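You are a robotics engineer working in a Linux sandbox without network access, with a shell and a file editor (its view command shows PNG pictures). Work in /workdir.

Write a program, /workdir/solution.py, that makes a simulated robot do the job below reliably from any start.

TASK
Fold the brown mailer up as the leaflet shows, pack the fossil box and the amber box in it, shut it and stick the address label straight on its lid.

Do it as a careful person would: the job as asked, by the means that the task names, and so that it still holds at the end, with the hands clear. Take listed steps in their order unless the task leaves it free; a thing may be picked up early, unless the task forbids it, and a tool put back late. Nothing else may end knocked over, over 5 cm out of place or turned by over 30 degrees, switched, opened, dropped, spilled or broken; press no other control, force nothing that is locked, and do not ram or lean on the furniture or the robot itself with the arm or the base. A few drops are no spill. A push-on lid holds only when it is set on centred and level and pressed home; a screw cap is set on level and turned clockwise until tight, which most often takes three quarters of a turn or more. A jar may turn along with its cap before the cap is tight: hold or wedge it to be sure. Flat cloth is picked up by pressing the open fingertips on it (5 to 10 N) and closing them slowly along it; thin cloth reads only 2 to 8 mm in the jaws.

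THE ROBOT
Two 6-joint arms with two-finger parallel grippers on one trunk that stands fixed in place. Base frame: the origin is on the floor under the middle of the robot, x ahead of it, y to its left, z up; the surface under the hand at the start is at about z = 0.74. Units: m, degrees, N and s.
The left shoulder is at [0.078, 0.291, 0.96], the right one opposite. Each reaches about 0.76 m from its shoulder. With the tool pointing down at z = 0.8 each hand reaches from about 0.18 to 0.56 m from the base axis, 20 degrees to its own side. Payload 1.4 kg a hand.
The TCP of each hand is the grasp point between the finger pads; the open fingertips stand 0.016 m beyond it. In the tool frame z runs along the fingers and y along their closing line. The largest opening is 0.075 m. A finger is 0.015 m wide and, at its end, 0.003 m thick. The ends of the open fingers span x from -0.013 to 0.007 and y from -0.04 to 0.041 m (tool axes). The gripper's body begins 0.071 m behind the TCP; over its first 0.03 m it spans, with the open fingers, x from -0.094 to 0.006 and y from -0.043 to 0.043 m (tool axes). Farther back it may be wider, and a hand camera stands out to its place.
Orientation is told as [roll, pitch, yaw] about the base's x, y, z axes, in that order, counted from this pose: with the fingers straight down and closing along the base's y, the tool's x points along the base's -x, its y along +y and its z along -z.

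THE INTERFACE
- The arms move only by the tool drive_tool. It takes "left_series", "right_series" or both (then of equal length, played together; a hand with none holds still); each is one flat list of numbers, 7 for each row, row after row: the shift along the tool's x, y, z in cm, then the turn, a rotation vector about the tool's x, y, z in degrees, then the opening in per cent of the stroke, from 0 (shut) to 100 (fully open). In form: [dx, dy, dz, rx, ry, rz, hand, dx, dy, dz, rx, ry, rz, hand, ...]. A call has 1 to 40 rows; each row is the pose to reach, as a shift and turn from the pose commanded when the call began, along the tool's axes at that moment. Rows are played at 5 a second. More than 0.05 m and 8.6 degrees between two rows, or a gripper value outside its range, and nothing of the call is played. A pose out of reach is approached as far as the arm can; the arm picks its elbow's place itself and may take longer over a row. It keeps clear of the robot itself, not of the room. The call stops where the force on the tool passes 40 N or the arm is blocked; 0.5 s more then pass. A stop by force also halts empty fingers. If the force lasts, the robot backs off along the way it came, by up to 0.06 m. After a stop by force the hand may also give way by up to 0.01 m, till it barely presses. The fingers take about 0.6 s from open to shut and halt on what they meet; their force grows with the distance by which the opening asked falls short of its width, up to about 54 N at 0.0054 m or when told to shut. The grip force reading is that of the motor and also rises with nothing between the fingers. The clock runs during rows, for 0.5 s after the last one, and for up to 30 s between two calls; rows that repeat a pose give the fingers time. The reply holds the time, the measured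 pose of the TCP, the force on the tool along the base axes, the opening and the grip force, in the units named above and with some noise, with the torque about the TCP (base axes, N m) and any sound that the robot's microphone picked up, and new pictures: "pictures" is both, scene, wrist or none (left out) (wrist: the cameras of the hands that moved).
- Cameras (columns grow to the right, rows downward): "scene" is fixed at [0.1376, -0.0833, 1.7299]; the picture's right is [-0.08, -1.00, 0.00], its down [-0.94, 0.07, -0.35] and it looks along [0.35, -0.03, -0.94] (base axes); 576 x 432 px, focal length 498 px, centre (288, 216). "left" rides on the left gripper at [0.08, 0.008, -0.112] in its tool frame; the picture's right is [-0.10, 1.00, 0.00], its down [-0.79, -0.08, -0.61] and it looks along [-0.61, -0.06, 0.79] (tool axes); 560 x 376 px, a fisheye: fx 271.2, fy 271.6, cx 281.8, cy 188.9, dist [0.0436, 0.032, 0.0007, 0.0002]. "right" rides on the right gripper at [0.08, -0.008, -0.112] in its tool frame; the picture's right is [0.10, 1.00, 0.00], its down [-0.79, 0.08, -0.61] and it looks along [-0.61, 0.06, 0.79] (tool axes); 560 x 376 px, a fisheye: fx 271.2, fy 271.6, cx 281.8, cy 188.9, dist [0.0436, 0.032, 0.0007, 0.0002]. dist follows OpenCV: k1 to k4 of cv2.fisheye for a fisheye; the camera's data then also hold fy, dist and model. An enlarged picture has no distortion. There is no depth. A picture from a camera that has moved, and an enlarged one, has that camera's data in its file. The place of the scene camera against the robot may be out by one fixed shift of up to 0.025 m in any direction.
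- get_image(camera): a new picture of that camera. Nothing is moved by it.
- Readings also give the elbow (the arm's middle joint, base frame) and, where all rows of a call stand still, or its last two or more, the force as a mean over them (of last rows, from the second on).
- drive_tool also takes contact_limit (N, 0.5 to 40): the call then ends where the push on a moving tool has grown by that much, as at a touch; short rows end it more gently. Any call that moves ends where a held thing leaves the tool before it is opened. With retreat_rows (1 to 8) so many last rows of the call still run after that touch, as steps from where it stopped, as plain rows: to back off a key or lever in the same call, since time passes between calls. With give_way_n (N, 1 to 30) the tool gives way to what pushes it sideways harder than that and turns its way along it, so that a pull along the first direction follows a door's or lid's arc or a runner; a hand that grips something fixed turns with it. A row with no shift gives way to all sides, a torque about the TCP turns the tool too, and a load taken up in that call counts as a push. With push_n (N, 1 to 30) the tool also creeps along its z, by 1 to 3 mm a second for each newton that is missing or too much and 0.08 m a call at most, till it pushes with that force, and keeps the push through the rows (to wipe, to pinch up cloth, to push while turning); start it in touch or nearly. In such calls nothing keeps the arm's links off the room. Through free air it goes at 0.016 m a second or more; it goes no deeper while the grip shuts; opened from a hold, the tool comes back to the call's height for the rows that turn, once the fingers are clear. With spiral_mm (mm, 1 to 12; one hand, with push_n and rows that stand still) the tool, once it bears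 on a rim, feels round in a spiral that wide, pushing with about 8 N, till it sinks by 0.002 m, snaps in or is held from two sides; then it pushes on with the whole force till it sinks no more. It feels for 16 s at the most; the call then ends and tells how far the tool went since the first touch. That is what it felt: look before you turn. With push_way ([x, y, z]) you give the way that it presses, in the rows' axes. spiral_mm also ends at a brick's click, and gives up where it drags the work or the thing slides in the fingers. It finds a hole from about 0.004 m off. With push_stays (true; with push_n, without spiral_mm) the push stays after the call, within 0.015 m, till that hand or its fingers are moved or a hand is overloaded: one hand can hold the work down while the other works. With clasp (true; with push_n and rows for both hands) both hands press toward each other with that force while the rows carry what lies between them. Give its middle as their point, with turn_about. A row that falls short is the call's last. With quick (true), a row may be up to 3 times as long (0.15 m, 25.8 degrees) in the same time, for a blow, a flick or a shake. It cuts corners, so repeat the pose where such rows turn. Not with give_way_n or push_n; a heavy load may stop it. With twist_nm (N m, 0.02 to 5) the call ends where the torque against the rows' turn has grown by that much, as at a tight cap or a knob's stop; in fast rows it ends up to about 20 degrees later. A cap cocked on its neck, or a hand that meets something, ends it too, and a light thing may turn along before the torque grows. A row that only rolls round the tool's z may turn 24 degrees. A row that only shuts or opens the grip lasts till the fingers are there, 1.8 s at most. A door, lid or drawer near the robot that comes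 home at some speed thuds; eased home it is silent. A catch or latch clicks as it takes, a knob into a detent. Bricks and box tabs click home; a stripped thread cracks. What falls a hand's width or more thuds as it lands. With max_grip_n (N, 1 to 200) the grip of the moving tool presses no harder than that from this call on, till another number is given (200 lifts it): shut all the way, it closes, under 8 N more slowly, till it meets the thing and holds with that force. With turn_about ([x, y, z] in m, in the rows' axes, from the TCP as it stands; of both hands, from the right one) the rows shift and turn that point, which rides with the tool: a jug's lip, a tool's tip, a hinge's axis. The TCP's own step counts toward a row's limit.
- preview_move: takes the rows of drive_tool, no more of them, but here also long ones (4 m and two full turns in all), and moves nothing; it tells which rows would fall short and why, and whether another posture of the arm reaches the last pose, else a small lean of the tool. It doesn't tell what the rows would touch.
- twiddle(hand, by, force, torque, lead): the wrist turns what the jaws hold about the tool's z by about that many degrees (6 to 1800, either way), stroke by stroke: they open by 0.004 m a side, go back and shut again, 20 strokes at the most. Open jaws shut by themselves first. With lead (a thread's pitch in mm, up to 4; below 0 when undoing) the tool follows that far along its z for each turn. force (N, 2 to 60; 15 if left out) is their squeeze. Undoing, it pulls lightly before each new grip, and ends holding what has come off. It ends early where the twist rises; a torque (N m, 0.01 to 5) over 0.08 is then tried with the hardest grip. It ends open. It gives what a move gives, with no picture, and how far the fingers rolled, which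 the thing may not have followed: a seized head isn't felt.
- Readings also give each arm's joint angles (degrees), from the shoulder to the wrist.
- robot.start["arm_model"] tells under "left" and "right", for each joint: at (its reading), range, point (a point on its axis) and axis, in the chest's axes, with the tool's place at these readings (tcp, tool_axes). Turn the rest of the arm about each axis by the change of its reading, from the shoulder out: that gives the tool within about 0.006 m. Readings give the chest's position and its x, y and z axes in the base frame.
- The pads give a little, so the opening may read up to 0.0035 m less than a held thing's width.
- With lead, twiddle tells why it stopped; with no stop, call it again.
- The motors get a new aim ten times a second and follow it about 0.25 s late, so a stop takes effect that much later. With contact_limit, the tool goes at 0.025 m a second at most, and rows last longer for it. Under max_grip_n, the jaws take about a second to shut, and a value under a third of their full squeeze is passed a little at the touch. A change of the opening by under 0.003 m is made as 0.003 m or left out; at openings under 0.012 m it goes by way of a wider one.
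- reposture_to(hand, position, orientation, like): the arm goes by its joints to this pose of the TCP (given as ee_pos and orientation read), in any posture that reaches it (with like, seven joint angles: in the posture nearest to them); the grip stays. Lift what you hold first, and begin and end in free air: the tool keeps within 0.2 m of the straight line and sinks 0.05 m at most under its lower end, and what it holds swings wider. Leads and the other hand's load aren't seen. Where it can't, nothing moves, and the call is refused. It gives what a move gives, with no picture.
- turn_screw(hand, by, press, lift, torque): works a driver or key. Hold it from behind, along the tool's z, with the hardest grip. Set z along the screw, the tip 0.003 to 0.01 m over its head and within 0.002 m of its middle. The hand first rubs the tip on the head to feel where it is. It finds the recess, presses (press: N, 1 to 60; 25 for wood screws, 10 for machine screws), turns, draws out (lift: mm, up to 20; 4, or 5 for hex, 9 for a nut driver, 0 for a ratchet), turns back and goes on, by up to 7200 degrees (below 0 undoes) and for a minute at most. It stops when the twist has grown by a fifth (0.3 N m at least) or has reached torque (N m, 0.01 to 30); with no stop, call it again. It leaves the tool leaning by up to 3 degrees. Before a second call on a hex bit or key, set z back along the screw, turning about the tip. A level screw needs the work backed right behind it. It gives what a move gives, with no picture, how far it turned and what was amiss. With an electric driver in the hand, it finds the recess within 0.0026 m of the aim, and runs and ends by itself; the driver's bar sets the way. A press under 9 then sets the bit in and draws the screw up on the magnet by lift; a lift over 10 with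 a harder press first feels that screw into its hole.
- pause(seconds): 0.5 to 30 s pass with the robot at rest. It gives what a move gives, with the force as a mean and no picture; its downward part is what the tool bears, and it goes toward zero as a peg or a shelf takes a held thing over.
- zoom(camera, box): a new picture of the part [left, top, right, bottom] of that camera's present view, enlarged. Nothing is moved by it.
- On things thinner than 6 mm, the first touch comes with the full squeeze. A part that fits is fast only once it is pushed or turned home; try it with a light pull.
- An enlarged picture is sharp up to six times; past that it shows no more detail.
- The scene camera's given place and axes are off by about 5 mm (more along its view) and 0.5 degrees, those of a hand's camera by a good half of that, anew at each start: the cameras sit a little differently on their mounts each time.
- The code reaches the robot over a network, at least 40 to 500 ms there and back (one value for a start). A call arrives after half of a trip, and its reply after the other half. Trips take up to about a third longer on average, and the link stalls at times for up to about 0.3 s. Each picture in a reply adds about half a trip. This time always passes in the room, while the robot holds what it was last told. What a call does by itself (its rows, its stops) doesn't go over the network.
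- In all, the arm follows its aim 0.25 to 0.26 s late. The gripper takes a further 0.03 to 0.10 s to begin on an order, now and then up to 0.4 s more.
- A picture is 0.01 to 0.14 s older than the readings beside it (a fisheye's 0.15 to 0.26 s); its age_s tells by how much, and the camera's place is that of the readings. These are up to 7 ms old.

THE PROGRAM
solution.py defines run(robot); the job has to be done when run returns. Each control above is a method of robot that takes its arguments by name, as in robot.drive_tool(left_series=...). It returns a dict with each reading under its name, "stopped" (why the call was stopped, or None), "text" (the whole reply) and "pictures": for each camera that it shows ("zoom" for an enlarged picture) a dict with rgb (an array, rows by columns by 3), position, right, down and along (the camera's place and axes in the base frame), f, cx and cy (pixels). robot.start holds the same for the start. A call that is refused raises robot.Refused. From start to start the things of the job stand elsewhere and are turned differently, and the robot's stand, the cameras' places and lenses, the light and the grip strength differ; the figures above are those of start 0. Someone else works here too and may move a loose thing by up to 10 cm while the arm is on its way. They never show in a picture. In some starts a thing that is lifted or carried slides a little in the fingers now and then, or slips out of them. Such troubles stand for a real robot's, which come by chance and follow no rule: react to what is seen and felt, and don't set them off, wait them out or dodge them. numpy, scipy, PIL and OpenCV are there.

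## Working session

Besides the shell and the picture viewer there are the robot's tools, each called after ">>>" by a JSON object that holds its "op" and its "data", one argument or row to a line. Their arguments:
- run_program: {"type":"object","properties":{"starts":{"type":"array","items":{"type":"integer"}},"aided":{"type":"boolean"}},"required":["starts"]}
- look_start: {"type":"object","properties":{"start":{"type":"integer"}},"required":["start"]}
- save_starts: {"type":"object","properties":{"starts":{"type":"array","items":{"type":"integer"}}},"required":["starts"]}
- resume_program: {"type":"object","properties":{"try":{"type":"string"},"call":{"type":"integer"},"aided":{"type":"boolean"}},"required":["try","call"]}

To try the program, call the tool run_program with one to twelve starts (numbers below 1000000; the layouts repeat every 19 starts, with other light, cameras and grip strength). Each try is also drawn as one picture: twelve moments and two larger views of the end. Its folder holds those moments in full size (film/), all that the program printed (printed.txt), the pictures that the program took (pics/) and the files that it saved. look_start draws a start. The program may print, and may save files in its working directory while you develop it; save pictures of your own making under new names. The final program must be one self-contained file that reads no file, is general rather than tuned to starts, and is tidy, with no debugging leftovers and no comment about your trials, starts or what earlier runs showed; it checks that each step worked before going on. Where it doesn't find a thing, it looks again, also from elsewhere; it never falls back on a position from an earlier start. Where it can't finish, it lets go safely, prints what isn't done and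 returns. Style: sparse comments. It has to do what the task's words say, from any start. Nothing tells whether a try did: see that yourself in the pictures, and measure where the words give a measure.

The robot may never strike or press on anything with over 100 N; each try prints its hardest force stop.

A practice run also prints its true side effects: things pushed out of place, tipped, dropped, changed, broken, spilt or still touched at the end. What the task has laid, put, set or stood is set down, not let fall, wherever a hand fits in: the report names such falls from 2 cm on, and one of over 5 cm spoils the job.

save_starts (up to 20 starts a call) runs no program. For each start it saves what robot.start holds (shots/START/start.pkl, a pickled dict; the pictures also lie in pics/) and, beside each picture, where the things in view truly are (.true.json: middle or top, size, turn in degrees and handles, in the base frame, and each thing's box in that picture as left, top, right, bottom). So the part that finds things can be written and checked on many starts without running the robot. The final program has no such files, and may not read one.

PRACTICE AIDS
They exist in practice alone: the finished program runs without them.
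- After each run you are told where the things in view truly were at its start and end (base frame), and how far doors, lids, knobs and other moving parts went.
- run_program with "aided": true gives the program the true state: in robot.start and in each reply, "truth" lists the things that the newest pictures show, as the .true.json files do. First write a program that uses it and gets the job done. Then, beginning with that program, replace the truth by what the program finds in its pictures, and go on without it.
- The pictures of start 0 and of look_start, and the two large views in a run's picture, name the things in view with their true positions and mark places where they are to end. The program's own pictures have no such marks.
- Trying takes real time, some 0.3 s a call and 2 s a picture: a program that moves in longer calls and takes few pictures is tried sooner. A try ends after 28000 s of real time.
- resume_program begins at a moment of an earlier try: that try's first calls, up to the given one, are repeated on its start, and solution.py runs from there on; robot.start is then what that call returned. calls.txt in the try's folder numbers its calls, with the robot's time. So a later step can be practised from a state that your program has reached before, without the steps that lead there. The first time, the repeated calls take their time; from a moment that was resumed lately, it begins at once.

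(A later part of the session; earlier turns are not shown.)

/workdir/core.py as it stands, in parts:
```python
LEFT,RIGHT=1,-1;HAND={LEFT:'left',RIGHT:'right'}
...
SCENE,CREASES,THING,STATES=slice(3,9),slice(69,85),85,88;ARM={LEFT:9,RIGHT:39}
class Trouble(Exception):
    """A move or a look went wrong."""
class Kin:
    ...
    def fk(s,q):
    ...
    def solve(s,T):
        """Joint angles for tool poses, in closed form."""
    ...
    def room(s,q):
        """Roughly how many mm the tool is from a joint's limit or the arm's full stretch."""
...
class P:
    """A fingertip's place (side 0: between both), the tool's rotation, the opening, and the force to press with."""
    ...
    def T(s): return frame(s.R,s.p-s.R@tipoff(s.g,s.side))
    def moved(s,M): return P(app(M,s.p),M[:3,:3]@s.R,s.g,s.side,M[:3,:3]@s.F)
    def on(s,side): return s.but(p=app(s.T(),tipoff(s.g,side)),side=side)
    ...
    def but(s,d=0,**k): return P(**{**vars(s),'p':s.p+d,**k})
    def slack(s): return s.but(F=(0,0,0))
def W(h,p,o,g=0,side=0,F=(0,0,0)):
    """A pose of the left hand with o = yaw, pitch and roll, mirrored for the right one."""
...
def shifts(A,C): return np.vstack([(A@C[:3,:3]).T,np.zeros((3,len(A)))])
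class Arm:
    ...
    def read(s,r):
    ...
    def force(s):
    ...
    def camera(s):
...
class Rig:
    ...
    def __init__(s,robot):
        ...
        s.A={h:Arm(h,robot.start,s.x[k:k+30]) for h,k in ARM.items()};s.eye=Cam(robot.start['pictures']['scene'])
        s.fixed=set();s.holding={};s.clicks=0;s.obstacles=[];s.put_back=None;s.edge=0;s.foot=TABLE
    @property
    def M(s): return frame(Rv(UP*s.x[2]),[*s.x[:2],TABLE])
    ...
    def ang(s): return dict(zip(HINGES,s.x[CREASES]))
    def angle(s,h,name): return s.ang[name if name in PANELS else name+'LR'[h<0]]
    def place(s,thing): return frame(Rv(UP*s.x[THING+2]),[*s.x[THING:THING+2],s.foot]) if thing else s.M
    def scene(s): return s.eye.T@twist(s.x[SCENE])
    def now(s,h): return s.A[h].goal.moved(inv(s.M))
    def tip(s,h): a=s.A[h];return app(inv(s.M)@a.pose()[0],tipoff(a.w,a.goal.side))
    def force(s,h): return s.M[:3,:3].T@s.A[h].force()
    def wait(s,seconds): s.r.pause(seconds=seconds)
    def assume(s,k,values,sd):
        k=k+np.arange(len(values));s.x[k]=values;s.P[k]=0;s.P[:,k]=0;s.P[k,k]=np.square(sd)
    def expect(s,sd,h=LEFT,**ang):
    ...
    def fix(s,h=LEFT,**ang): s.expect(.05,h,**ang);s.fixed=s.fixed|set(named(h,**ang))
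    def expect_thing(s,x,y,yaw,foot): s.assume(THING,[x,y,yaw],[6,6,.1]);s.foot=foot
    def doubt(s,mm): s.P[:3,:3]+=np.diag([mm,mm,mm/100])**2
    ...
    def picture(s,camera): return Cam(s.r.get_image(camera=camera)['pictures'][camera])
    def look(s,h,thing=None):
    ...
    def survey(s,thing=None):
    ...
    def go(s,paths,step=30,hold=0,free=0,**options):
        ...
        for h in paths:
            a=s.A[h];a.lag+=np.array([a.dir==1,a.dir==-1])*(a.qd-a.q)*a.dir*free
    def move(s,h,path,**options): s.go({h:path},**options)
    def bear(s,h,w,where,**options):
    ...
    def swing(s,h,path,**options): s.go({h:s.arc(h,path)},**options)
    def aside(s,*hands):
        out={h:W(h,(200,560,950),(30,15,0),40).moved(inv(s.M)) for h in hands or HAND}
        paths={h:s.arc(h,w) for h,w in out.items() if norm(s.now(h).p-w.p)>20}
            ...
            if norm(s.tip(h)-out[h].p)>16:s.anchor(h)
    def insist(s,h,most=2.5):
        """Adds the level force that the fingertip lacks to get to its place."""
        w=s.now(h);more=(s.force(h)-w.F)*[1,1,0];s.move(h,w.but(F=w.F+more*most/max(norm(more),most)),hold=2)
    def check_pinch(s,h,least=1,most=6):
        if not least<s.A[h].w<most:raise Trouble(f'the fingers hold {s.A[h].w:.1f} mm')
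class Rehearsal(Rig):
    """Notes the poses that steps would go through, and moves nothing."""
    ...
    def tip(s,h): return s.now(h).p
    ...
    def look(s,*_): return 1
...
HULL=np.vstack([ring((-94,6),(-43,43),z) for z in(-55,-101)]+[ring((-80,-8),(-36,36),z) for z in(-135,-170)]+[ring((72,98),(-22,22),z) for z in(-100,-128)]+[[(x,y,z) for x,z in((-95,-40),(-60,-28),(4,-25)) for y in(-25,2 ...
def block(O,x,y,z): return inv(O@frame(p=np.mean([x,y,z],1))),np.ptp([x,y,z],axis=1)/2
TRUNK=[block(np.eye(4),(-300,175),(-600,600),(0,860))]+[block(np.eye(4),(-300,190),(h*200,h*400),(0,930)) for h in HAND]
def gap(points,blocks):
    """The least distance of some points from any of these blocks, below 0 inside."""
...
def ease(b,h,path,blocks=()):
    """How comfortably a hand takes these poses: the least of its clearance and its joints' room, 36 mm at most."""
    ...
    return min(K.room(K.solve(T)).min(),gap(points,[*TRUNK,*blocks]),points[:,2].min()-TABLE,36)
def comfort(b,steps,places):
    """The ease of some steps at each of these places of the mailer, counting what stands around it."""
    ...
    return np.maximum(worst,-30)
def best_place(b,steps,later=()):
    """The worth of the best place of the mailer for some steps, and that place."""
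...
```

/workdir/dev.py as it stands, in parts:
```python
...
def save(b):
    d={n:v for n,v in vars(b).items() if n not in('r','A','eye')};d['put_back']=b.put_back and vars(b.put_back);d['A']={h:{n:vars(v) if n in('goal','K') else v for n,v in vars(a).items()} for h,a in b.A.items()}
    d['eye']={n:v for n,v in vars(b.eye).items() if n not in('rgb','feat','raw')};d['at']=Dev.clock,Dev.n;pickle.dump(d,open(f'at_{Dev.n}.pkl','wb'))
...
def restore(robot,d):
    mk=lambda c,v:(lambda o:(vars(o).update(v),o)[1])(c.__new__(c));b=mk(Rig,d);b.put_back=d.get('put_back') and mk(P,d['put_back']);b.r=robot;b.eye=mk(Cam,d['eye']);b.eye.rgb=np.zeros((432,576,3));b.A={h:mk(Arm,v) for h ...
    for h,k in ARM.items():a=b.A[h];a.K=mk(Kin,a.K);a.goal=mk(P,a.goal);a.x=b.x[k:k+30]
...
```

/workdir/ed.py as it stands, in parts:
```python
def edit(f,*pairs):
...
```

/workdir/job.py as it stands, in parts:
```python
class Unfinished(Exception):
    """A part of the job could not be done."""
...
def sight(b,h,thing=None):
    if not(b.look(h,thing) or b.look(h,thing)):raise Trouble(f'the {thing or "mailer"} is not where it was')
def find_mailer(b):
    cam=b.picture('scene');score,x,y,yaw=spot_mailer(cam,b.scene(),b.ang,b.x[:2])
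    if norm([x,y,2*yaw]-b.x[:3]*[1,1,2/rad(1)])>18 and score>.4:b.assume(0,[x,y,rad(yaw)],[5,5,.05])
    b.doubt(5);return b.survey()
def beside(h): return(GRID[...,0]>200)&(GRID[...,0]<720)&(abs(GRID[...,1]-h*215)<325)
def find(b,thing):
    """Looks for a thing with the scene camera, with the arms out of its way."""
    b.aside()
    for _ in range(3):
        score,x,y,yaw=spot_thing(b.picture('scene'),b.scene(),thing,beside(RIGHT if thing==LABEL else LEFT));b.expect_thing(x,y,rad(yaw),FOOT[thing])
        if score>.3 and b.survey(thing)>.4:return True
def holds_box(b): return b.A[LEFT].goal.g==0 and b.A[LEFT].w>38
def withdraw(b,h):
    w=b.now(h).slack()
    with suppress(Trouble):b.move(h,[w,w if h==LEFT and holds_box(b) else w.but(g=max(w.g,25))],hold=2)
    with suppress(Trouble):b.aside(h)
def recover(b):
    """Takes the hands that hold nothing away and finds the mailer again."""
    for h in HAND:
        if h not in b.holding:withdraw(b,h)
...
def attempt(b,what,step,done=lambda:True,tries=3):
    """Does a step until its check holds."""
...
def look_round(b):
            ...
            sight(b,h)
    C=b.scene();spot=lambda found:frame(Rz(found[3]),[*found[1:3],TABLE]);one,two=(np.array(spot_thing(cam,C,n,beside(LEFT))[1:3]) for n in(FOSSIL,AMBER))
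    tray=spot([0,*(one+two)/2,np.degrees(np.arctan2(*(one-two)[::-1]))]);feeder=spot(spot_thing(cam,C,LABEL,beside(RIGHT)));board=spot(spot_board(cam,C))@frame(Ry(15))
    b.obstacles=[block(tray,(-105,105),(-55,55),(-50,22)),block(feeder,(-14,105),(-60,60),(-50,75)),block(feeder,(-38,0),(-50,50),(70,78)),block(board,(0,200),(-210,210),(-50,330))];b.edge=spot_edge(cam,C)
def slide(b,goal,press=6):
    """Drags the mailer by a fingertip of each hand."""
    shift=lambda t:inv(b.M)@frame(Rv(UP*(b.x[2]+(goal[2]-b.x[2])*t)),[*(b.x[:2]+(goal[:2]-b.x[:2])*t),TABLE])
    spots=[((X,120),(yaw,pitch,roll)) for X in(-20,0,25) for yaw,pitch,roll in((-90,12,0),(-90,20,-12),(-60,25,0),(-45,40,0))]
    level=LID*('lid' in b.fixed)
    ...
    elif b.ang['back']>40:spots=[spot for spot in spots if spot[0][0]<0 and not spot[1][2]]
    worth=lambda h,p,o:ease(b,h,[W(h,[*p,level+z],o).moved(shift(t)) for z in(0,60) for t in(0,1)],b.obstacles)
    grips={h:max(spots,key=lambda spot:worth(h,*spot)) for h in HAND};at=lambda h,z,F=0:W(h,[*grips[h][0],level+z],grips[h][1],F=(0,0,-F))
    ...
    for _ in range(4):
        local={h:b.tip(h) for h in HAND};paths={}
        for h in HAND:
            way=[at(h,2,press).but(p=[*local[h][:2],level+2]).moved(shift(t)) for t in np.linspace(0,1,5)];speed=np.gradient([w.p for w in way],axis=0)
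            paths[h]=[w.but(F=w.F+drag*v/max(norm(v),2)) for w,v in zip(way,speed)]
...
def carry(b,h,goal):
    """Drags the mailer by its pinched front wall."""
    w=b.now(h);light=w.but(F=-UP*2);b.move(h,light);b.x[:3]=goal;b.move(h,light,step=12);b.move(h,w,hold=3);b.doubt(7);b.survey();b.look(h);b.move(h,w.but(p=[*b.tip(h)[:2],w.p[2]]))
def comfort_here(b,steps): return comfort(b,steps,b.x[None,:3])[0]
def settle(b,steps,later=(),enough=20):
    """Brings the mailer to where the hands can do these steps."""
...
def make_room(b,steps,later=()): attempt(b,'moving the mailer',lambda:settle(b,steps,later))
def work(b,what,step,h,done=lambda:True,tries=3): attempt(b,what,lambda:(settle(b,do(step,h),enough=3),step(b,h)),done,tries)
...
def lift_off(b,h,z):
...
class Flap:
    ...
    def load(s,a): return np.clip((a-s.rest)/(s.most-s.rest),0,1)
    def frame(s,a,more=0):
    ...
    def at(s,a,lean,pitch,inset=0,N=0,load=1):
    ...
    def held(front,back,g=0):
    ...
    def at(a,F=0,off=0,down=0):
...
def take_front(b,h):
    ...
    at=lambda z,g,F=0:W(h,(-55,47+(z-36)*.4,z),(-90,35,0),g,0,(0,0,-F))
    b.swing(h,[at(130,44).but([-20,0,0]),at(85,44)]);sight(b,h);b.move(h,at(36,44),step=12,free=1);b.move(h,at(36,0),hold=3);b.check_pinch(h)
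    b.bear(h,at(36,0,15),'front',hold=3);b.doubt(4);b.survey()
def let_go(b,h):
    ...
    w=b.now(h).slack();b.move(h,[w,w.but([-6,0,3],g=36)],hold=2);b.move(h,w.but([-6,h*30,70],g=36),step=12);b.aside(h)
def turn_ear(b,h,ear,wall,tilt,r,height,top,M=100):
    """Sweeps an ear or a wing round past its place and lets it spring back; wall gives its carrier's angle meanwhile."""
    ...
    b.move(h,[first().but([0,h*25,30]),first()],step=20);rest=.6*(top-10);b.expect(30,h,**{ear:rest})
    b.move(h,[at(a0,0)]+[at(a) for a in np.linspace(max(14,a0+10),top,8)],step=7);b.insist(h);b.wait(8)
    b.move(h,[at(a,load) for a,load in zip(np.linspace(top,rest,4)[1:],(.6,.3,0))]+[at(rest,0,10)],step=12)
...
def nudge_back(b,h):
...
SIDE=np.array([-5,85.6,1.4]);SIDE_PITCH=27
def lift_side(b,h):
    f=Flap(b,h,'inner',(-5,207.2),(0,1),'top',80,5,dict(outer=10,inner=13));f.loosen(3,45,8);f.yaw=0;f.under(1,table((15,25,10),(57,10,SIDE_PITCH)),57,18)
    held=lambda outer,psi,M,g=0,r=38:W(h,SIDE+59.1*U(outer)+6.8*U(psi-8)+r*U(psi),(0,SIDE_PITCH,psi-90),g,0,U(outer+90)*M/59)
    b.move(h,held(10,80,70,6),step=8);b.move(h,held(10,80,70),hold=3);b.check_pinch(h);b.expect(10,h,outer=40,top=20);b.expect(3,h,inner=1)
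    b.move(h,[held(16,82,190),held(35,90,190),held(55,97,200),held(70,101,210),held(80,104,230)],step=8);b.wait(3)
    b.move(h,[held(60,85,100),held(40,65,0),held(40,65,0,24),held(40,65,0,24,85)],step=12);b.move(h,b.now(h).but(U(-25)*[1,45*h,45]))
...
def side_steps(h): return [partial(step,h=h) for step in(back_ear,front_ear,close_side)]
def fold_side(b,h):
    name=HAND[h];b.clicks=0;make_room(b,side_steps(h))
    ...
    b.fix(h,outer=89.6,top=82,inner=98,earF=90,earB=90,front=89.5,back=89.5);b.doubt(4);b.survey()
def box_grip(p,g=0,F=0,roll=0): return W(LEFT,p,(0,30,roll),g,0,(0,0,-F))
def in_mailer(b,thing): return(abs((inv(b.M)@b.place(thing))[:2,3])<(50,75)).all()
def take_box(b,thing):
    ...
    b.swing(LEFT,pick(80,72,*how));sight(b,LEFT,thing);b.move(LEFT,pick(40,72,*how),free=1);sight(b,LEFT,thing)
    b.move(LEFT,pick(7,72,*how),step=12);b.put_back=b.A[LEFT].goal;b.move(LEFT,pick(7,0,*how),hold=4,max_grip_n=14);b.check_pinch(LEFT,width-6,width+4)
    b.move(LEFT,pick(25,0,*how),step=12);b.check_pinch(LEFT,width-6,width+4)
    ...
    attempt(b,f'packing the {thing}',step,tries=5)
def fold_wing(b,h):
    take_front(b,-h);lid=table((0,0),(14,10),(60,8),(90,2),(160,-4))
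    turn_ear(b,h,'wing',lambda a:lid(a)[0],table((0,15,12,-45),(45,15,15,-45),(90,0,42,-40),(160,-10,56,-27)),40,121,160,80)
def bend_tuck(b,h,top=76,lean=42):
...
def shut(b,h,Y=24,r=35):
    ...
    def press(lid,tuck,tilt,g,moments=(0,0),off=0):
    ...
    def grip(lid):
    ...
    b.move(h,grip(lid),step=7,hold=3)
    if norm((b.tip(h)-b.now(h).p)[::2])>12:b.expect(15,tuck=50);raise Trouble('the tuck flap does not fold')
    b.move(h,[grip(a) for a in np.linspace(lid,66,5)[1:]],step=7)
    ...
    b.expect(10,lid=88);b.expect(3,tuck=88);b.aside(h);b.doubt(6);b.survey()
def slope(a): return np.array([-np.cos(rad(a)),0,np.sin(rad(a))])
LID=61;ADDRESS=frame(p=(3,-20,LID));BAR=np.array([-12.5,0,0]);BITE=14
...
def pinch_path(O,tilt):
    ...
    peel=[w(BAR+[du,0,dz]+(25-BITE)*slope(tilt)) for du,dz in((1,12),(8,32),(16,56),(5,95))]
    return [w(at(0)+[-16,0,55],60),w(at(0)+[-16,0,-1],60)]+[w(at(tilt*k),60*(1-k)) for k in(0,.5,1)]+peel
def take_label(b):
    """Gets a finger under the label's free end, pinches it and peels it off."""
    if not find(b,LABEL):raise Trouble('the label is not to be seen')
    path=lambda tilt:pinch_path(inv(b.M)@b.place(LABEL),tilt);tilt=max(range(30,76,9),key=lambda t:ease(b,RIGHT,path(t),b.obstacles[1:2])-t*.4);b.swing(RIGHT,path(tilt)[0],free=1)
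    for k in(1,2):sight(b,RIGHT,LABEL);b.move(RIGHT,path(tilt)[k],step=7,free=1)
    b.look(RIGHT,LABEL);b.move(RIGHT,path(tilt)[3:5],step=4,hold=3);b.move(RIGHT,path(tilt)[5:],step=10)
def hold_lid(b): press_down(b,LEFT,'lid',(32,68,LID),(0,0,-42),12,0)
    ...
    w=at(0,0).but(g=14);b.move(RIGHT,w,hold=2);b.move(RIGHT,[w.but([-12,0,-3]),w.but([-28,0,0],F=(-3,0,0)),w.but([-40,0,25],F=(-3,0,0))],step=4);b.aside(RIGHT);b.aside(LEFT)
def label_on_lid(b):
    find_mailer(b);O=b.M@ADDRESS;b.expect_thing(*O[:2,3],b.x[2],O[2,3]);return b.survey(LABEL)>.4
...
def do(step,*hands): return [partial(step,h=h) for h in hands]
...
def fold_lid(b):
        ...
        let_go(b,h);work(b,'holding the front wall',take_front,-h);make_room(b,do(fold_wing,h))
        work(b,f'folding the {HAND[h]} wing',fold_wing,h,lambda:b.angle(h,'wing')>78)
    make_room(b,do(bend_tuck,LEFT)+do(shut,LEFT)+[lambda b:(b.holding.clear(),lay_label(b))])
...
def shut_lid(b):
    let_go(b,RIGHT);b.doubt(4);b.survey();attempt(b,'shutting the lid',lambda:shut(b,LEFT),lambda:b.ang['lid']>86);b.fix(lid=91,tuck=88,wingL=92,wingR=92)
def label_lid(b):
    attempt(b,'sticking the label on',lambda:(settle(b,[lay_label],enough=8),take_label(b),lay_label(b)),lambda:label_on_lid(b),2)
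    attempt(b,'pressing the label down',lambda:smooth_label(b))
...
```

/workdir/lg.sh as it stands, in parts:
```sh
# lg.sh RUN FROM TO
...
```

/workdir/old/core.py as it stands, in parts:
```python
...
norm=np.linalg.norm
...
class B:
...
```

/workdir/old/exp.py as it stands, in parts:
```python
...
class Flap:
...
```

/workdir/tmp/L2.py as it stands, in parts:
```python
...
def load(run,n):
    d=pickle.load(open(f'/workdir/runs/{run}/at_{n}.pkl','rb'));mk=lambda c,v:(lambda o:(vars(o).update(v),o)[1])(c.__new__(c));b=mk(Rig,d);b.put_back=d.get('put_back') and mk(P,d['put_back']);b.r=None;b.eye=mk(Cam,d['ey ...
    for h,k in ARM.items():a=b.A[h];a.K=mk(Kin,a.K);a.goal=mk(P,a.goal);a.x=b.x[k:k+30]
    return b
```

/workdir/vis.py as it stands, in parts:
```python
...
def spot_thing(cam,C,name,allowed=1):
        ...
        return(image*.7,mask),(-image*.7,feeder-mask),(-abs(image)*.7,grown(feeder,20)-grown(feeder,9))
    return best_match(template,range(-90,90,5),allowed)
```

```bash
cd /workdir && python3 - <<'E'
import glob,re
rows=[]
for d in sorted(glob.glob('runs/090*')):
    L=open(d+'/log.txt').read().split('\n')
    for i,l in enumerate(L):
        if 'insist<' in l:
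            e=lambda l:[round(float(x)) for x in re.search(r'err \[(.*?)\]',l)[1].split()];F=re.search(r' F \[(.*?)\]',L[i-1])[1].split()
            nx=next((x for x in L[i:] if x.startswith('*') and 'MOVED' not in x),'');kind=re.search(r'(back ear|front ear|wing)',nx);h=l.split()[2].upper()
            if not kind:continue
            k={'back ear':'earB','front ear':'earF','wing':'wing'}[kind[1]]+h;a=re.search(k+r'=([-\d()]+)',nx);sg=1 if h=='L' else -1
            f=lambda v:[v[0],v[1]*sg,v[2]]
            rows.append((k[:-1]+('1' if 'back=' in nx and k.startswith('earB') else ''),a and a[1],d[-2:]+h,f(e(L[i-1])),f(e(l))))
for r in sorted(rows):
    if r[0]!='earB1':print(*r)
E
```

```text
earB 101(100) 37R [6, 8, 3] [8, -14, 17]
earB 79(82) 46R [6, 3, 2] [6, 3, 2]
earB 85(87) 33R [5, 4, 3] [6, 4, 3]
earB 86(88) 26L [4, 6, 0] [5, 5, 1]
earB 87(88) 23L [6, 5, 2] [1, -7, 4]
earB 87(90) 49R [4, 4, 2] [4, -8, 7]
earB 89(88) 32R [7, 3, 4] [0, -7, 5]
earB 89(93) 38R [6, 6, 2] [5, -10, 10]
earB 90(94) 22R [4, 7, 0] [4, -11, 9]
earB 92(91) 34R [4, 4, 2] [3, -6, 4]
earB 94(94) 35R [5, 4, 3] [4, -12, 12]
earF 79(75) 31L [-4, -9, 2] [1, -3, 1]
earF 80(80) 32R [-4, -7, 5] [1, -8, 6]
earF 80(83) 26L [0, -5, 2] [0, -5, 2]
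earF 80(84) 26R [-4, -7, 4] [-2, -6, 4]
earF 80(84) 33R [-1, -6, 4] [-1, -6, 4]
earF 80(86) 22L [-5, -4, 2] [-4, -4, 1]
earF 81(80) 38L [-2, -9, 6] [1, -7, 6]
earF 83(81) 37L [-2, -7, 3] [0, -6, 2]
earF 83(82) 37R [-1, -6, 6] [0, -6, 6]
earF 83(82) 38R [-1, -6, 4] [-1, -6, 4]
earF 83(82) 46R [-3, -6, 4] [0, -7, 4]
earF 83(83) 22R [-1, -7, 4] [-1, -6, 4]
earF 84(83) 35L [-4, -3, 2] [-1, -5, 2]
earF 84(83) 35R [-3, -8, 5] [-1, -8, 4]
earF 84(83) 49L [-5, -4, 2] [-2, -4, 1]
earF 85(82) 23R [-4, -5, 1] [-4, -5, 1]
earF 85(82) 46L [-5, -6, 2] [-1, -5, 2]
earF 85(83) 49R [-2, -7, 3] [-2, -6, 3]
earF 85(85) 34L [-2, -6, 4] [-2, -6, 3]
earF 87(84) 23L [-1, -7, 2] [-1, -6, 2]
earF 87(84) 33L [-6, -3, 0] [-4, -4, 0]
earF 87(87) 34R [-3, -6, 3] [-2, -6, 2]
earF 88(85) 32L [-4, -5, 2] [-4, -5, 2]
wing 78 22R [0, 7, -8] [-4, 4, -10]
wing 82 26R [3, 2, -1] [-2, 3, -8]
wing 83 22L [3, 7, 0] [1, -3, 1]
wing 83 37L [2, 5, -3] [-4, -2, -6]
wing 86 49L [3, 5, -2] [-3, -2, -4]
wing 87 22R [0, 4, -3] [0, 1, -1]
wing 87 26L [1, 9, -6] [-3, -3, -4]
wing 88 32L [2, 3, 0] [1, 0, 1]
wing 90 33R [2, 2, -1] [0, -2, 0]
wing 91 33L [1, 7, 0] [3, -4, 8]
wing 91 34L [0, 7, -6] [2, -4, 4]
wing 91 49R [1, 9, -6] [1, -7, 6]
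wing 92 23R [2, 3, 0] [5, -6, 10]
wing 92 34R [1, 2, 0] [5, -3, 6]
wing 93 23L [0, 5, -1] [7, -4, 10]
wing 93 32R [2, 6, -1] [4, -8, 13]
wing 93 37R [2, 3, 0] [3, -4, 8]
```

```bash
cd /workdir && grep -H "MOVED" runs/*/log.txt | sed 's/runs\///;s/\/log.txt//' | cut -c1-80 | awk '{k=$1} k!=p{print} {p=k}' | head -20; cat ed.py; cat mk.py | head -40
```

```text
090_start26:* 37 MOVED amber box [1. 3. 0.]
090_start49:* 152 MOVED amber box [4. 0. 0.]
def edit(f,*pairs):
    s=open('/workdir/'+f).read()
    for a,b in pairs:
        if isinstance(a,tuple):i=s.index(a[0]);s=s[:i]+b+s[s.index(a[1],i+1):];continue
        assert s.count(a)==1,(s.count(a),a)
        s=s.replace(a,b)
    open('/workdir/'+f,'w').write(s)
# mk.py [-p regex] [-s] [-x extra.py] [-n stopcall] 'code' | 'RUN:call:code' ...
import sys,base64,pickle,re
a=sys.argv[1:];pics=[];split=0;extra='';stop=9999;jobs=[]
while a:
    x=a.pop(0)
    if x=='-p':pics.append(a.pop(0))
    elif x=='-s':split=1
    elif x=='-n':stop=int(a.pop(0))
    elif x=='-x':extra=open(a.pop(0)).read()
    elif re.match(r'\d+_\w+:\d+:',x):
        d,n,code=x.split(':',2);d=d.replace('_','_start') if re.fullmatch(r'\d+_\d+',d) else d;raw=open(f'runs/{d}/at_{n}.pkl','rb').read()
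        jobs.append((pickle.loads(raw)['at'][0],base64.b64encode(raw).decode(),code));print(d,n)
    else:jobs.append((0,None,x))
open('solution.py','w').write(''.join(open(f).read() for f in('vis.py','core.py','job.py','dev.py'))+extra+f'\nDev.pics={pics};Dev.split={split};Dev.stop={stop};Dev.jobs={jobs}\n')
compile(open('solution.py').read(),'s','exec')
```

```bash
cd /workdir && mkdir -p old/v090 && cp vis.py core.py job.py dev.py old/v090/ && python3 - <<'E'
exec(open('tmp/L2.py').read())
import os
v=[]
for d in sorted(glob.glob('runs/090*')):
    ns=sorted(int(f[3:-4]) for f in os.listdir(d) if f.startswith('at_'));n=[k for k in ns if k<330][-1];b=load(d[5:],n)
    v+=[np.degrees(a.lag) for a in b.A.values()]
v=np.array(v).reshape(-1,6);np.set_printoptions(precision=2);print(np.percentile(v,[0,5,50,95,100],axis=0))
K=b.A[1].K;print(np.degrees(K.lim).round())
for a,r,z in((66,295,950),(100,280,950),(30,280,1060),(0,260,1080),(0,260,1140),(66,260,1090),(120,260,1000)):
    w=W(1,(78+r*np.cos(rad(a)),291+r*np.sin(rad(a)),z),(a*.45,15,0),40);q=K.solve(w.T());print(a,r,z,np.degrees(q).round(),K.room(q).round())
E
bash lg.sh 090_start26 160 186 130 | grep -E "^\*|slide|plan"; grep -E "MOVED|plan" runs/090_start26/log.txt | cut -c1-130 | head -12
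```

```text
[[-0.05  0.41 -0.22 -0.17 -0.07 -0.06]
 [ 0.05  0.49 -0.09  0.25  0.09  0.01]
 [ 0.28  0.85  0.5   0.55  0.4   0.32]
 [ 0.41  0.85  0.86  0.86  0.72  0.49]
 [ 0.44  0.86  1.05  0.92  0.78  0.81]]
[[-148.  173.]
 [ -88.  118.]
 [   2.  175.]
 [ -88.   88.]
 [   2.  178.]
 [-118.  118.]]
66 295 950 [-63.   0. 107.  60.  82. -32.] 83.0
100 280 950 [-98.  -4. 111.  64.  78. -52.] 72.0
30 280 1060 [-27.   3.  79.  84.  87. -13.] 13.0
0 260 1080 [ 2.  2. 75. 88. 90.  2.] -1.0
0 260 1140 [  2.  12.  46. 107.  90.   2.] -57.0
66 260 1090 [-62.  -0.  74.  93.  82. -32.] -16.0
120 260 1000 [-119.   -8.  103.   79.   76.  -64.] 28.0
* 162 raising the back wall ok [320 22 -11] front=16(15) back=78(79)
* 174 setting the back wall ok [319 22 -11] front=16 back=87 earBL=-7 earBR=-8 wingR=3
* STAGE 3 call 174 t 461.8 stand_front
 plan raise_front {'h': 1} [319.2 21.8 -11 ] 30 [450 40 -18] [-30 25.3] 0.4
 plan raise_front {'h': -1} [319.2 21.8 -11 ] 24 [426 0 12] [-30 22.8] 0.4
 plan raise_front {'h': 1} [319.2 21.8 -11 ] 30 [450 40 -18] [-30 25.3] 0.4
 175 slide<settle l [-20 120 50] err [-1.1 -0.2 -1.8] F [-0.4 0.4 1.7] w 0.0
 175 slide<settle r [ -20 -120 50] err [-0.4 -2.1 -0.8] F [-0.1 0.2 0.4] w 0.0
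 178 slide<settle l [-20 120 14] err [ 0.2 0.4 -2 ] F [-0.8 0.4 2.7] w 0.0
 178 slide<settle r [ -20 -120 14] err [2.7 4.7 2.2] F [-0.1 -0.3 -1.1] w 0.0
 179 slide<settle l [-20 120 2] err [-5.4 2.7 4.5] F [ 3 -2.2 -15.1] w 0.0
 179 slide<settle r [ -20 -120 2] err [-4.4 -4.5 2.1] F [ 0.9 0.9 -9.4] w 0.0
 180 slide<settle l [115 167 2] err [7.5 0.4 3.6] F [ 2.5 0.9 -6.6] w 0.0
 180 slide<settle r [ 87 -78 2] err [-3.4 -2.8 1.8] F [ 3.7 1.8 -7.6] w 0.0
* 181 MOVED fossil box [17 24 0]
* 181 MOVED amber box [ 5 24 0]
 183 slide<settle l [ 15 139 22] err [-1.1 0.5 -0.8] F [ 0.1 -0.1 0.2] w 0.0
 183 slide<settle r [ -7 -111 20] err [-0.6 0.3 1.4] F [ 0.2 0.1 -0.8] w 0.0
* 185 MOVED swap tray [12 26 0]
 plan raise_front {'h': 1} [424.5 35.5 -15.2] 26 [438 20 -24] [ 6.6 35.1] 0.3
 plan crease_back {'h': 1} [239.5 -15.8  14.2] 11 [306.  20.   6.] [-30.   11.4] 2.1
 plan crease_back {'h': -1} [239.5 -15.8  14.2] 12 [306.  20.  -6.] [-30.   11.9] 0.9
 plan crease_back {'h': -1} [239.5 -15.8  14.2] 12 [306.  20.  -6.] [-30.   11.9] 0.7
 plan crease_back {'h': -1} [303.7  15.   -4.5] 9 [306.  40.  -6.] [13.4 15.7] 0.9
* 37 MOVED amber box [1. 3. 0.]
 plan raise_back {'h': 1} [309.9  37.9  -6. ] 15 [342.   0.  18.] [-30.   17.3] 0.5
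 plan raise_back {'h': -1} [309.9  37.9  -6. ] 16 [318.  20. -12.] [-15.7  19.3] 0.8
 plan raise_back {'h': -1} [309.9  37.9  -6. ] 9 [318.  20. -12.] [-15.7  19.3] 0.6
 plan raise_front {'h': 1} [319.2  21.8 -11. ] 30 [450.  40. -18.] [-30.   25.3] 0.4
 plan raise_front {'h': -1} [319.2  21.8 -11. ] 24 [426.   0.  12.] [-30.   22.8] 0.4
 plan raise_front {'h': 1} [319.2  21.8 -11. ] 30 [450.  40. -18.] [-30.   25.3] 0.4
* 181 MOVED fossil box [17. 24.  0.]
```

```bash
cd /workdir && python3 - <<'E'
exec(open('tmp/L2.py').read())
b=load('090_start26',174);O,half=b.obstacles[0];print(inv(O)[:3,3],np.degrees(np.arctan2(*inv(O)[1::-1,0])),half)
T=fold(b.ang);rim=np.vstack([app(T[n],densify([(*p,0) for p in PANELS[n][3]],20)) for n in NAMES])
for t in np.linspace(0,1,6):
    x=b.x[:3]+t*(np.array([450,40,rad(-18)])-b.x[:3]);M=frame(Rv(UP*x[2]),[*x[:2],TABLE]);print(t,gap(app(M,rim),b.obstacles[:1]),gap(app(M,rim),[block(frame(Rz(69),[434,331,740]),(-105,105),(-55,55),(-50,22))]))
import json
t=json.load(open('shots/7/pics/000_scene.true.json'));t=t['things'] if isinstance(t,dict) else t
for x in t:
    if 'mailer' not in x['name']:print({k:v for k,v in x.items() if k!='box'})
E
grep -E "^ L" runs/090_start26/log.txt | sed -n '1,6p' | cut -c1-120
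```

```text
[432.  326.5 726. ] -112.47943439710312 [105.  55.  36.]
0.0 7.4901123 12.784515
0.2 -5.7183533 0.3017273
0.4 -13.2335205 -7.4341125
0.6000000000000001 -21.13684 -19.266968
0.8 -2.6277466 -4.5919495
1.0 8.498718 12.304474
{'name': 'fossil box', 'centre': [0.417, 0.287, 0.753], 'size': [0.07, 0.05, 0.017], 'yaw': 159.0, 'tilt': 0, 'foot_top_z': [0.745, 0.762]}
{'name': 'amber box', 'centre': [0.451, 0.376, 0.753], 'size': [0.066, 0.046, 0.017], 'yaw': 159.0, 'tilt': 0, 'foot_top_z': [0.745, 0.762]}
{'name': 'address label', 'centre': [0.383, -0.359, 0.815], 'size': [0.07, 0.075, 0.0], 'yaw': -83.0, 'tilt': 0, 'foot_top_z': [0.814, 0.816]}
 L 3 scene  190/0.85  [241. -22.  14.] err [-0.9 -9.6  0.3] 
 L 6 left  121/0.71  [238. -19.  14.] err [-4.2 -6.8  0.4] tip [ -3.2 -13.3   3. ] 
 L 8 right  143/0.79  [238. -16.  14.] err [-4.2 -4.1  0.3] tip [ -4.9 -10.4   1.7] 
 L 10 left  84/0.76  [240. -16.  14.] err [-2.5 -4.1  0.2] tip [-0.5  2.5 -1.2] 
 L 11 right  91/0.92  [240. -16.  14.] err [-2.5 -3.8  0.2] tip [-0.2 -0.6 -0.6] 
 L 13 left  152/0.72  [240. -15.  14.] err [-1.5 -2.6  0.1] tip [ 3.5 -1.1  0.1] 
```

```bash
cd /workdir && python3 - <<'E'
from ed import edit
edit('core.py',
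("""        s.fixed=set();s.holding={};s.clicks=0;s.obstacles=[];s.put_back=None;s.edge=0;s.foot=TABLE
""","""        s.fixed=set();s.holding={};s.clicks=0;s.obstacles=[];s.put_back=None;s.edge=0;s.foot=TABLE;s.places={};s.reserved=[]
        s.parked={h:parking(h,a.K,s.eye.T[:3,3]) for h,a in s.A.items()}
"""),
("out={h:W(h,(200,560,950),(30,15,0),40).moved(inv(s.M)) for h in hands or HAND}","out={h:s.parked[h].moved(inv(s.M)) for h in hands or HAND}"),
("""            a=s.A[h];a.lag+=np.array([a.dir==1,a.dir==-1])*(a.qd-a.q)*a.dir*free
""","""            a=s.A[h]
            if free and norm(s.tip(h)-s.now(h).p)>17:raise Trouble(f'something is in the way of the {a.name} hand')
            a.lag=np.clip(a.lag+np.array([a.dir==1,a.dir==-1])*(a.qd-a.q)*a.dir*free,rad(-.2),rad(1.2))
"""),
(("    def insist(s","    def check_pinch"),"""    def insist(s,h,least=0):
        \"\"\"Adds the level force that the fingertip lacks to get to its place.\"\"\"
        w=s.now(h);ahead=unit(w.F*[1,1,0]);more=(s.force(h)-w.F)*[1,1,0];more+=ahead*max(least-more@ahead,0)
        s.move(h,w.but(F=w.F+more*2.5/max(norm(more),2.5)),hold=2)
"""),
("""def gap(points,blocks):""","""OPEN_MAILER=[block(np.eye(4),*size) for size in(((-56,56),(-88,88),(0,64)),((44,66),(-123,123),(0,145)),((40,70),(-76,76),(0,218)))]
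def parking(h,K,eye):
    \"\"\"A pose to wait in, in which the arm hides little of the table from the scene camera.\"\"\"
    rays=unit(np.array(list(product(range(260,600,30),range(-420,421,40),(TABLE,TABLE+80))))-eye)
    def hidden(w):
        limbs=densify(K.fk(K.solve(w.T()))[1][1:],30);body=np.vstack([limbs,app(w.T(),HULL)])-eye
        radius=np.r_[[55]*len(limbs),[20]*len(HULL)];along=np.maximum(rays@body.T,0);return((body**2).sum(1)-along**2<radius**2).any(1).mean()
    poses=[W(h,p,(yaw,pitch,0),40) for p,yaw,pitch in(((200,560,950),30,15),((30,570,950),60,15),((390,410,1080),20,45),((400,290,1080),0,45))]
    return min(poses,key=lambda w:hidden(w)+.04*poses.index(w))
def gap(points,blocks):"""),
(("def comfort(b,steps,places):","def best_place"),'''def frames(places): return np.array([frame(Rv(UP*yaw),[x,y,TABLE]) for x,y,yaw in places])
def carried(points,M): return points@M[:,:3,:3].transpose(0,2,1)+M[:,None,:3,3]
def thinned(cloud): return cloud[np.unique(np.round(cloud/12),axis=0,return_index=True)[1]]
def rim(b): return np.vstack([app(T,densify([(*p,0) for p in PANELS[n][3]],20)) for n,T in fold(b.ang).items()])
def comfort(b,steps,places):
    """The ease of some steps at each of these places of the mailer, counting what stands around it."""
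    trial=Rehearsal(b)
    for step in steps:step(trial)
    M=frames(places);cloud=[rim(b)*[1,.95,1]];worst=np.minimum(places[:,0]-b.edge-70,36)
    for h,poses in trial.poses.items():
        if poses:K=b.A[h].K;worst=np.minimum(worst,K.room(K.solve(M[:,None]@np.array([w.T() for w in poses]))).min(1))
        cloud+=[app(w.T(),HULL) for w in poses]+[[w.on(side).p for side in HAND] for w in poses]
    cloud=thinned(np.vstack(cloud));cloud=cloud[(cloud[:,2]<210)&(norm(cloud[:,:2],axis=1)>110)]
    for i in filter(len,np.array_split(np.flatnonzero(worst>-20),20)):
        gaps=[worst[i],gap(carried(cloud,M[i]),b.obstacles)+12,gap(carried(cloud[cloud[:,2]>20],M[i]),TRUNK)]
        if b.reserved:gaps.append(gap(carried(thinned(np.vstack(b.reserved)),inv(M[i])),OPEN_MAILER))
        worst[i]=np.min(gaps,0)
    return np.maximum(worst,-30)
def route(b,goal):
    """Frames from the mailer's place to a goal, on a line that is bowed to keep it off its neighbours."""
    t=np.linspace(0,1,7)[:,None];outline=rim(b);way=lambda bow:frames(b.x[:3]+(goal-b.x[:3])*t+np.sin(np.pi*t)*bow*[1,1,1/120])
    bows=np.array(list(product((0,-20,20),(0,-15,15,-30,30),(0,-15,15))))*min(norm((goal-b.x[:3])*[1,1,120])/100,1)
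    return way(max(bows,key=lambda bow:min(gap(carried(outline,way(bow)[1:-1]),b.obstacles).min(),6)-norm(bow)/10))
'''))
edit('vis.py',("return best_match(template,range(-90,90,5),allowed)","return best_match(template,range(-55,56,5) if name==LABEL else range(-90,90,5),allowed)"))
edit('job.py',
(("def find_mailer(b):","def holds_box"),'''def find_mailer(b):
    """Looks for the mailer where it was, then all around, and keeps what fits the picture better."""
    b.doubt(5);share=b.survey()
    if share>.5:return share
    kept=b.x.copy(),b.P.copy();_,x,y,yaw=spot_mailer(b.picture('scene'),b.scene(),b.ang,b.x[:2]);b.assume(0,[x,y,rad(yaw)],[7,7,.07]);afresh=b.survey()
    if afresh<share+.05:b.x[:],b.P=kept
    return max(share,afresh)
def find(b,thing):
    """Looks for a thing with the scene camera, and failing that with the nearer hand's."""
    h=RIGHT if thing==LABEL else LEFT;b.aside();allowed=(abs(GRID-(460,h*215))<(260,325)).all(-1)&(norm(GRID-b.x[:2],axis=-1)>120*(thing==LABEL))
    def spotted(cam,C):
        score,x,y,yaw=spot_thing(cam,C,thing,allowed);b.expect_thing(x,y,rad(yaw),FOOT[thing]);return score>.3
    def from_above(p):
        b.swing(h,W(h,(*p,1000),(0,20,0),75).moved(inv(b.M)));return spotted(b.picture(HAND[h]),b.A[h].camera()[0]) and b.look(h,thing)>.4
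    found=spotted(b.picture('scene'),b.scene()) and b.survey(thing)>.4 or any(map(from_above,((350,300),(440,300),(b.x[0]-30,h*b.x[1]))))
    b.aside()
    if not found:raise Trouble(f'the {thing} is not to be seen')
    b.places[thing]=b.place(thing)
'''),
("""    with suppress(Trouble):b.move(h,[w,w if h==LEFT and holds_box(b) else w.but(g=max(w.g,25))],hold=2)
""","""    if not(h==LEFT and holds_box(b)):w=w.but(g=max(w.g,25))
    if norm(w.p)<300:
        with suppress(Trouble):b.move(h,[b.now(h).slack(),w],hold=2);b.move(h,w.but(UP*30-40*w.R[:,2]),step=12)
"""),
(("    C=b.scene();spot=lambda","def slide"),'''    for thing in SIZE:find(b,thing)
    one,two,label=(b.places[thing][:2,3] for thing in SIZE);C=b.scene();_,*foot,yaw=spot_board(cam,C);b.edge=spot_edge(cam,C)
    tray,feeder,board=frames([(*(one+two)/2,np.arctan2(*(one-two)[::-1])),(*label,b.x[THING+2]),(*foot,rad(yaw))])
    b.obstacles=[block(tray,(-105,105),(-55,55),(-50,22)),block(feeder,(-14,105),(-60,60),(-50,75)),block(feeder,(-38,0),(-50,50),(70,78)),block(board@frame(Ry(15)),(0,200),(-210,210),(-50,330))]
'''),
("""    shift=lambda t:inv(b.M)@frame(Rv(UP*(b.x[2]+(goal[2]-b.x[2])*t)),[*(b.x[:2]+(goal[:2]-b.x[:2])*t),TABLE])
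""","""    shifts=inv(b.M)@route(b,goal)
"""),
("[W(h,[*p,level+z],o).moved(shift(t)) for z in(0,60) for t in(0,1)]","[W(h,[*p,level+z],o).moved(shift) for z in(0,60) for shift in shifts[::3]]"),
("local={h:b.tip(h) for h in HAND};paths={}","local={h:b.tip(h) for h in HAND};paths={};shifts=inv(b.M)@route(b,goal)"),
(".moved(shift(t)) for t in np.linspace(0,1,5)]",".moved(shift) for shift in shifts]"),
("b.move(h,light);b.x[:3]=goal;b.move(h,light,step=12);","b.move(h,light);way=route(b,goal);b.x[:3]=goal\n    b.move(h,[light.moved(inv(b.M)@M) for M in way[1:]],step=12);"),
("def turn_ear(b,h,ear,wall,tilt,r,height,top,M=100):","def turn_ear(b,h,ear,wall,tilt,r,height,top,M=100,extra=0):"),
("b.insist(h);b.wait(8)","b.insist(h,extra);b.wait(25)"),
("40,121,160,80)","40,121,160,80,.5)"),
(("def fold_side(b,h):","def box_grip"),'''def fold_over(b,what,step,h,hinge,good,fair):
    """Folds a flap, again if need be, until it stays at a good angle, or in the end at a fair one."""
    with suppress(Unfinished):work(b,what,step,h,lambda:b.angle(h,hinge)>good)
    if b.angle(h,hinge)<fair:raise Unfinished(what)
def fold_side(b,h):
    name=HAND[h];b.clicks=0;make_room(b,side_steps(h))
    fold_over(b,f'folding in the {name} back ear',back_ear,h,'earB',74 if 'back' in b.fixed else 84,70)
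    if b.ang['back']<82:work(b,'standing the back wall up',nudge_back,h,lambda:b.ang['back']>80)
    fold_over(b,f'folding in the {name} front ear',front_ear,h,'earF',74,66)
    work(b,f'rolling the {name} side wall',close_side,h,lambda:b.clicks>0,4)
    b.fix(h,outer=89.6,top=82,inner=98,earF=90,earB=90,front=89.5,back=89.5);b.doubt(4);b.survey()
'''),
("""lift_side(b,h)
    roll_side""","""lift_side(b,h)
    if 'back' not in b.fixed:
        b.expect(4,back=b.ang['back']);b.look(h);b.survey()
        if b.ang['back']<85:nudge_back(b,h)
    roll_side"""),
(("def in_mailer(b,thing):","def fold_wing"),'''def in_mailer(b,thing): return(abs((inv(b.M)@b.places[thing])[:2,3])<(50,75)).all()
def over_box(b,place,turn,roll,heights=(7,45,85,130,190),g=72): return [box_grip((-6,0,z),g,0,roll).moved(inv(b.M)@place@frame(Rz(turn))) for z in heights]
def best_grip(b,thing,blocks=()):
    """The turn and the roll of the hand with which a box is easiest to take."""
    worth=lambda how:min(ease(b,LEFT,over_box(b,b.places[thing],*how),[*b.obstacles[1:],*blocks]),24)-abs(how[1])/2
    return max(product((0,180),(0,-10,10,-20,20)),key=worth)
def take_box(b,thing):
    how=best_grip(b,thing,[(O@inv(b.M),half) for O,half in OPEN_MAILER]);at=lambda *heights,g=72:over_box(b,b.place(thing),*how,heights,g);width=SIZE[thing][1]
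    b.swing(LEFT,at(190,80),free=1);sight(b,LEFT,thing);b.move(LEFT,at(40),free=1);sight(b,LEFT,thing)
    b.move(LEFT,at(7),step=12);b.put_back=b.A[LEFT].goal;b.move(LEFT,at(7,g=0),hold=4,max_grip_n=BOX_GRIP);b.check_pinch(LEFT,width-6,width+4)
    b.move(LEFT,at(25,g=0),step=12);b.check_pinch(LEFT,width-6,width+4);b.move(LEFT,at(190,g=0))
def put_box(b,thing=FOSSIL,Y=-28):
    """Sets the held box down in the mailer; tells whether it is then seen there."""
    width=SIZE[thing][1];held=partial(b.check_pinch,LEFT,width-6,width+4);at=lambda X,z,*grip:box_grip((X,Y,z),*grip);outside=box_grip((-45,170,185))
    b.swing(LEFT,outside);held();b.move(LEFT,at(-20,90),free=1);held();sight(b,LEFT)
    b.move(LEFT,[at(-5,55),at(-3,14)],step=12);held();b.move(LEFT,at(-3,9,0,2),step=4,hold=2);b.move(LEFT,at(-3,9,width+5,1),hold=6)
    b.move(LEFT,[box_grip(p,width+5) for p in((-5,Y*.85,40),(-25,Y*.7,90))],step=15,max_grip_n=200)
    b.expect_thing(*app(b.M,(3,Y,0))[:2],b.x[2],TABLE+CARD);seen=b.look(LEFT,thing);b.move(LEFT,outside.but(g=width+5),step=15);b.aside();return seen
def make_way(b):
    """Brings the mailer to where the hand gets into it, and past it to the boxes."""
    waiting=[thing for thing in(FOSSIL,AMBER) if not in_mailer(b,thing)]
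    b.reserved=[app(b.M@w.T(),HULL) for thing in waiting for w in over_box(b,b.places[thing],*best_grip(b,thing))]
    settle(b,[partial(put_box,Y=Y) for Y in(-28,31)],enough=14);b.reserved=[]
    for h in list(b.holding):let_go(b,h);b.doubt(4);b.survey()
def pack(b,thing,Y):
    def step():
        if not holds_box(b):
            make_way(b);find(b,thing)
            if in_mailer(b,thing):return
            make_way(b);take_box(b,thing)
        if put_box(b,thing,Y):b.places[thing]=b.place(thing)
        else:find(b,thing)
    attempt(b,f'packing the {thing}',step,lambda:in_mailer(b,thing),5);b.places[thing]=None
'''),
)
E
grep -n "def pack_boxes" -A 5 job.py | cut -c1-50
```

```text
389:def pack_boxes(b):
390-    make_room(b,[partial(put_box,Y=Y) for Y in
391-    for h in HAND:let_go(b,h)
392-    b.doubt(4);b.survey();pack(b,FOSSIL,-28);f
393-def fold_lid(b):
394-    for h in(RIGHT,LEFT):
```

```bash
cd /workdir && python3 - <<'E'
from ed import edit
edit('job.py',
("lambda:in_mailer(b,thing),5);b.places[thing]=None","lambda:in_mailer(b,thing),5);return(inv(b.M)@b.places.pop(thing))[1,3]"),
("if not in_mailer(b,thing)]\n    b.reserved","if thing in b.places and not in_mailer(b,thing)]\n    b.reserved"),
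("def pack(b,thing,Y):\n","def pack(b,thing,Y):\n    \"\"\"Puts a box into the mailer, and tells how far to the left it lies there.\"\"\"\n"),
("max_grip_n=BOX_GRIP","max_grip_n=14"),
("b.move(h,at(36,0),hold=3);b.check_pinch(h)\n    b.bear","b.move(h,at(36,0),hold=3,max_grip_n=200);b.check_pinch(h)\n    b.bear"),
(("def pack_boxes(b):","def fold_lid"),"def pack_boxes(b): pack(b,AMBER,31 if pack(b,FOSSIL,-28)<0 else -35);find_mailer(b)\n"),
("work(b,f'folding the {HAND[h]} wing',fold_wing,h,lambda:b.angle(h,'wing')>78)","fold_over(b,f'folding the {HAND[h]} wing',fold_wing,h,'wing',88,78)"),
(("    if norm((b.tip(h)-b.now(h).p)[::2])>12:b.expect(15,tuck=50)","def slope"),'''    astray=lambda:norm((b.tip(h)-b.now(h).p)[::2])
    if astray()>12:b.expect(15,tuck=50);raise Trouble('the tuck flap does not fold')
    b.move(h,[grip(a) for a in np.linspace(lid,66,5)[1:]],step=7);b.expect(8,lid=20,tuck=58)
    if astray()>16:b.move(h,[grip(40),grip(22),press(22,85,-10,62),clear(6)],step=10);raise Trouble('the lid does not go down')
    b.move(h,[home(67,14,46,4.5),home(70,8,60,4.5),home(80,4,64,5),home(90,0,66,6)],step=7);b.move(h,home(90,0,66,14),hold=5);b.wait(10)
    b.expect(10,lid=90-np.clip(b.tip(h)[2]-b.now(h).p[2],0,50));b.expect(3,tuck=88);withdraw(b,h);b.doubt(4)
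    if not find_mailer(b):raise Trouble('the shut mailer is not to be seen')
'''),
("+[w(at(tilt*k),60*(1-k)) for k in(0,.5,1)]+peel","+[w(at(tilt*k),60) for k in(0,.33,.67)]+[w(at(tilt),g) for g in range(60,-1,-10)]+peel"),
("    if not find(b,LABEL):raise Trouble('the label is not to be seen')\n    path=","    find(b,LABEL);path="),
("b.obstacles[1:2])-t*.4)","b.obstacles[1:2])-t*.45)"),
("b.move(RIGHT,path(tilt)[3:5],step=4,hold=3);b.move(RIGHT,path(tilt)[5:],step=10)","b.move(RIGHT,path(tilt)[3:-4],step=4,hold=3,max_grip_n=200);b.move(RIGHT,path(tilt)[-4:],step=10)"),
(("def label_on_lid(b):","def do("),'''def over_label(u,z,F=0): return W(RIGHT,(u,0,z),(0,20,0),40,0,(0,0,-F)).moved(ADDRESS)
def label_on_lid(b):
    find_mailer(b);b.swing(RIGHT,over_label(35,60));sight(b,RIGHT);O=b.M@ADDRESS;b.expect_thing(*O[:2,3],b.x[2],O[2,3])
    return b.look(RIGHT,LABEL)>.4 and norm(b.place(LABEL)[:2,3]-O[:2,3])<22
def smooth_label(b):
    b.swing(RIGHT,over_label(25,50));sight(b,RIGHT)
    for u in(25,0,-25):b.move(RIGHT,[over_label(u,20),over_label(u,8)]);b.move(RIGHT,[over_label(u,0),over_label(u,0,5)],step=5,hold=2);lift_off(b,RIGHT,20)
    b.aside()
'''),
("lambda:label_on_lid(b),2)","lambda:label_on_lid(b))"),
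("lambda:b.ang['lid']>86)","lambda:b.ang['lid']>84)"),
)
s=open('tmp/L2.py').read().replace("b.r=None;","b.r=None;vars(b).setdefault('reserved',[]);vars(b).setdefault('places',{});")
open('tmp/L2.py','w').write(s)
edit('dev.py',("d['put_back']=b.put_back and vars(b.put_back);","d['put_back']=b.put_back and vars(b.put_back);d['parked']={h:vars(w) for h,w in b.parked.items()};"),
("b.r=robot;b.eye","b.parked={h:mk(P,w) for h,w in d['parked'].items()};b.r=robot;b.eye"))
E
cat > tmp/pk.py <<'E'
exec(open('tmp/L2.py').read())
import os,json,time
b=load('090_start34',0);K={h:b.A[h].K for h in HAND}
for p,yaw,pitch in(((200,560,950),30,15),((30,570,950),60,15),((390,410,1080),20,45),((400,290,1080),0,45)):print(K[1].room(K[1].solve(W(1,p,(yaw,pitch,0),40).T())).round(),end=' ')
eyes={s:np.array(pickle.load(open(f'shots/{s}/start.pkl','rb'))['pictures']['scene']['position'])*1000 for s in os.listdir('shots')}
for d in glob.glob('runs/0[89]*'):
    f=d+'/pics/000_scene.json'
    if os.path.exists(f):eyes[d.split('start')[-1]]=np.array(json.load(open(f))['position'])*1000
for s,e in eyes.items():
    o=[parking(h,K[h],e).p for h in HAND]
    if any(abs(p[0]-200)>1 for p in o):print(s,e.round(),*o)
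E
python3 tmp/pk.py
```

```text
84.0 81.0 118.0 117.0 26 [ 271.  792. 1349.] [ 30. 570. 950.] [ 200. -560.  950.]
22 [   9. -696. 1145.] [200. 560. 950.] [ 390. -410. 1080.]
```

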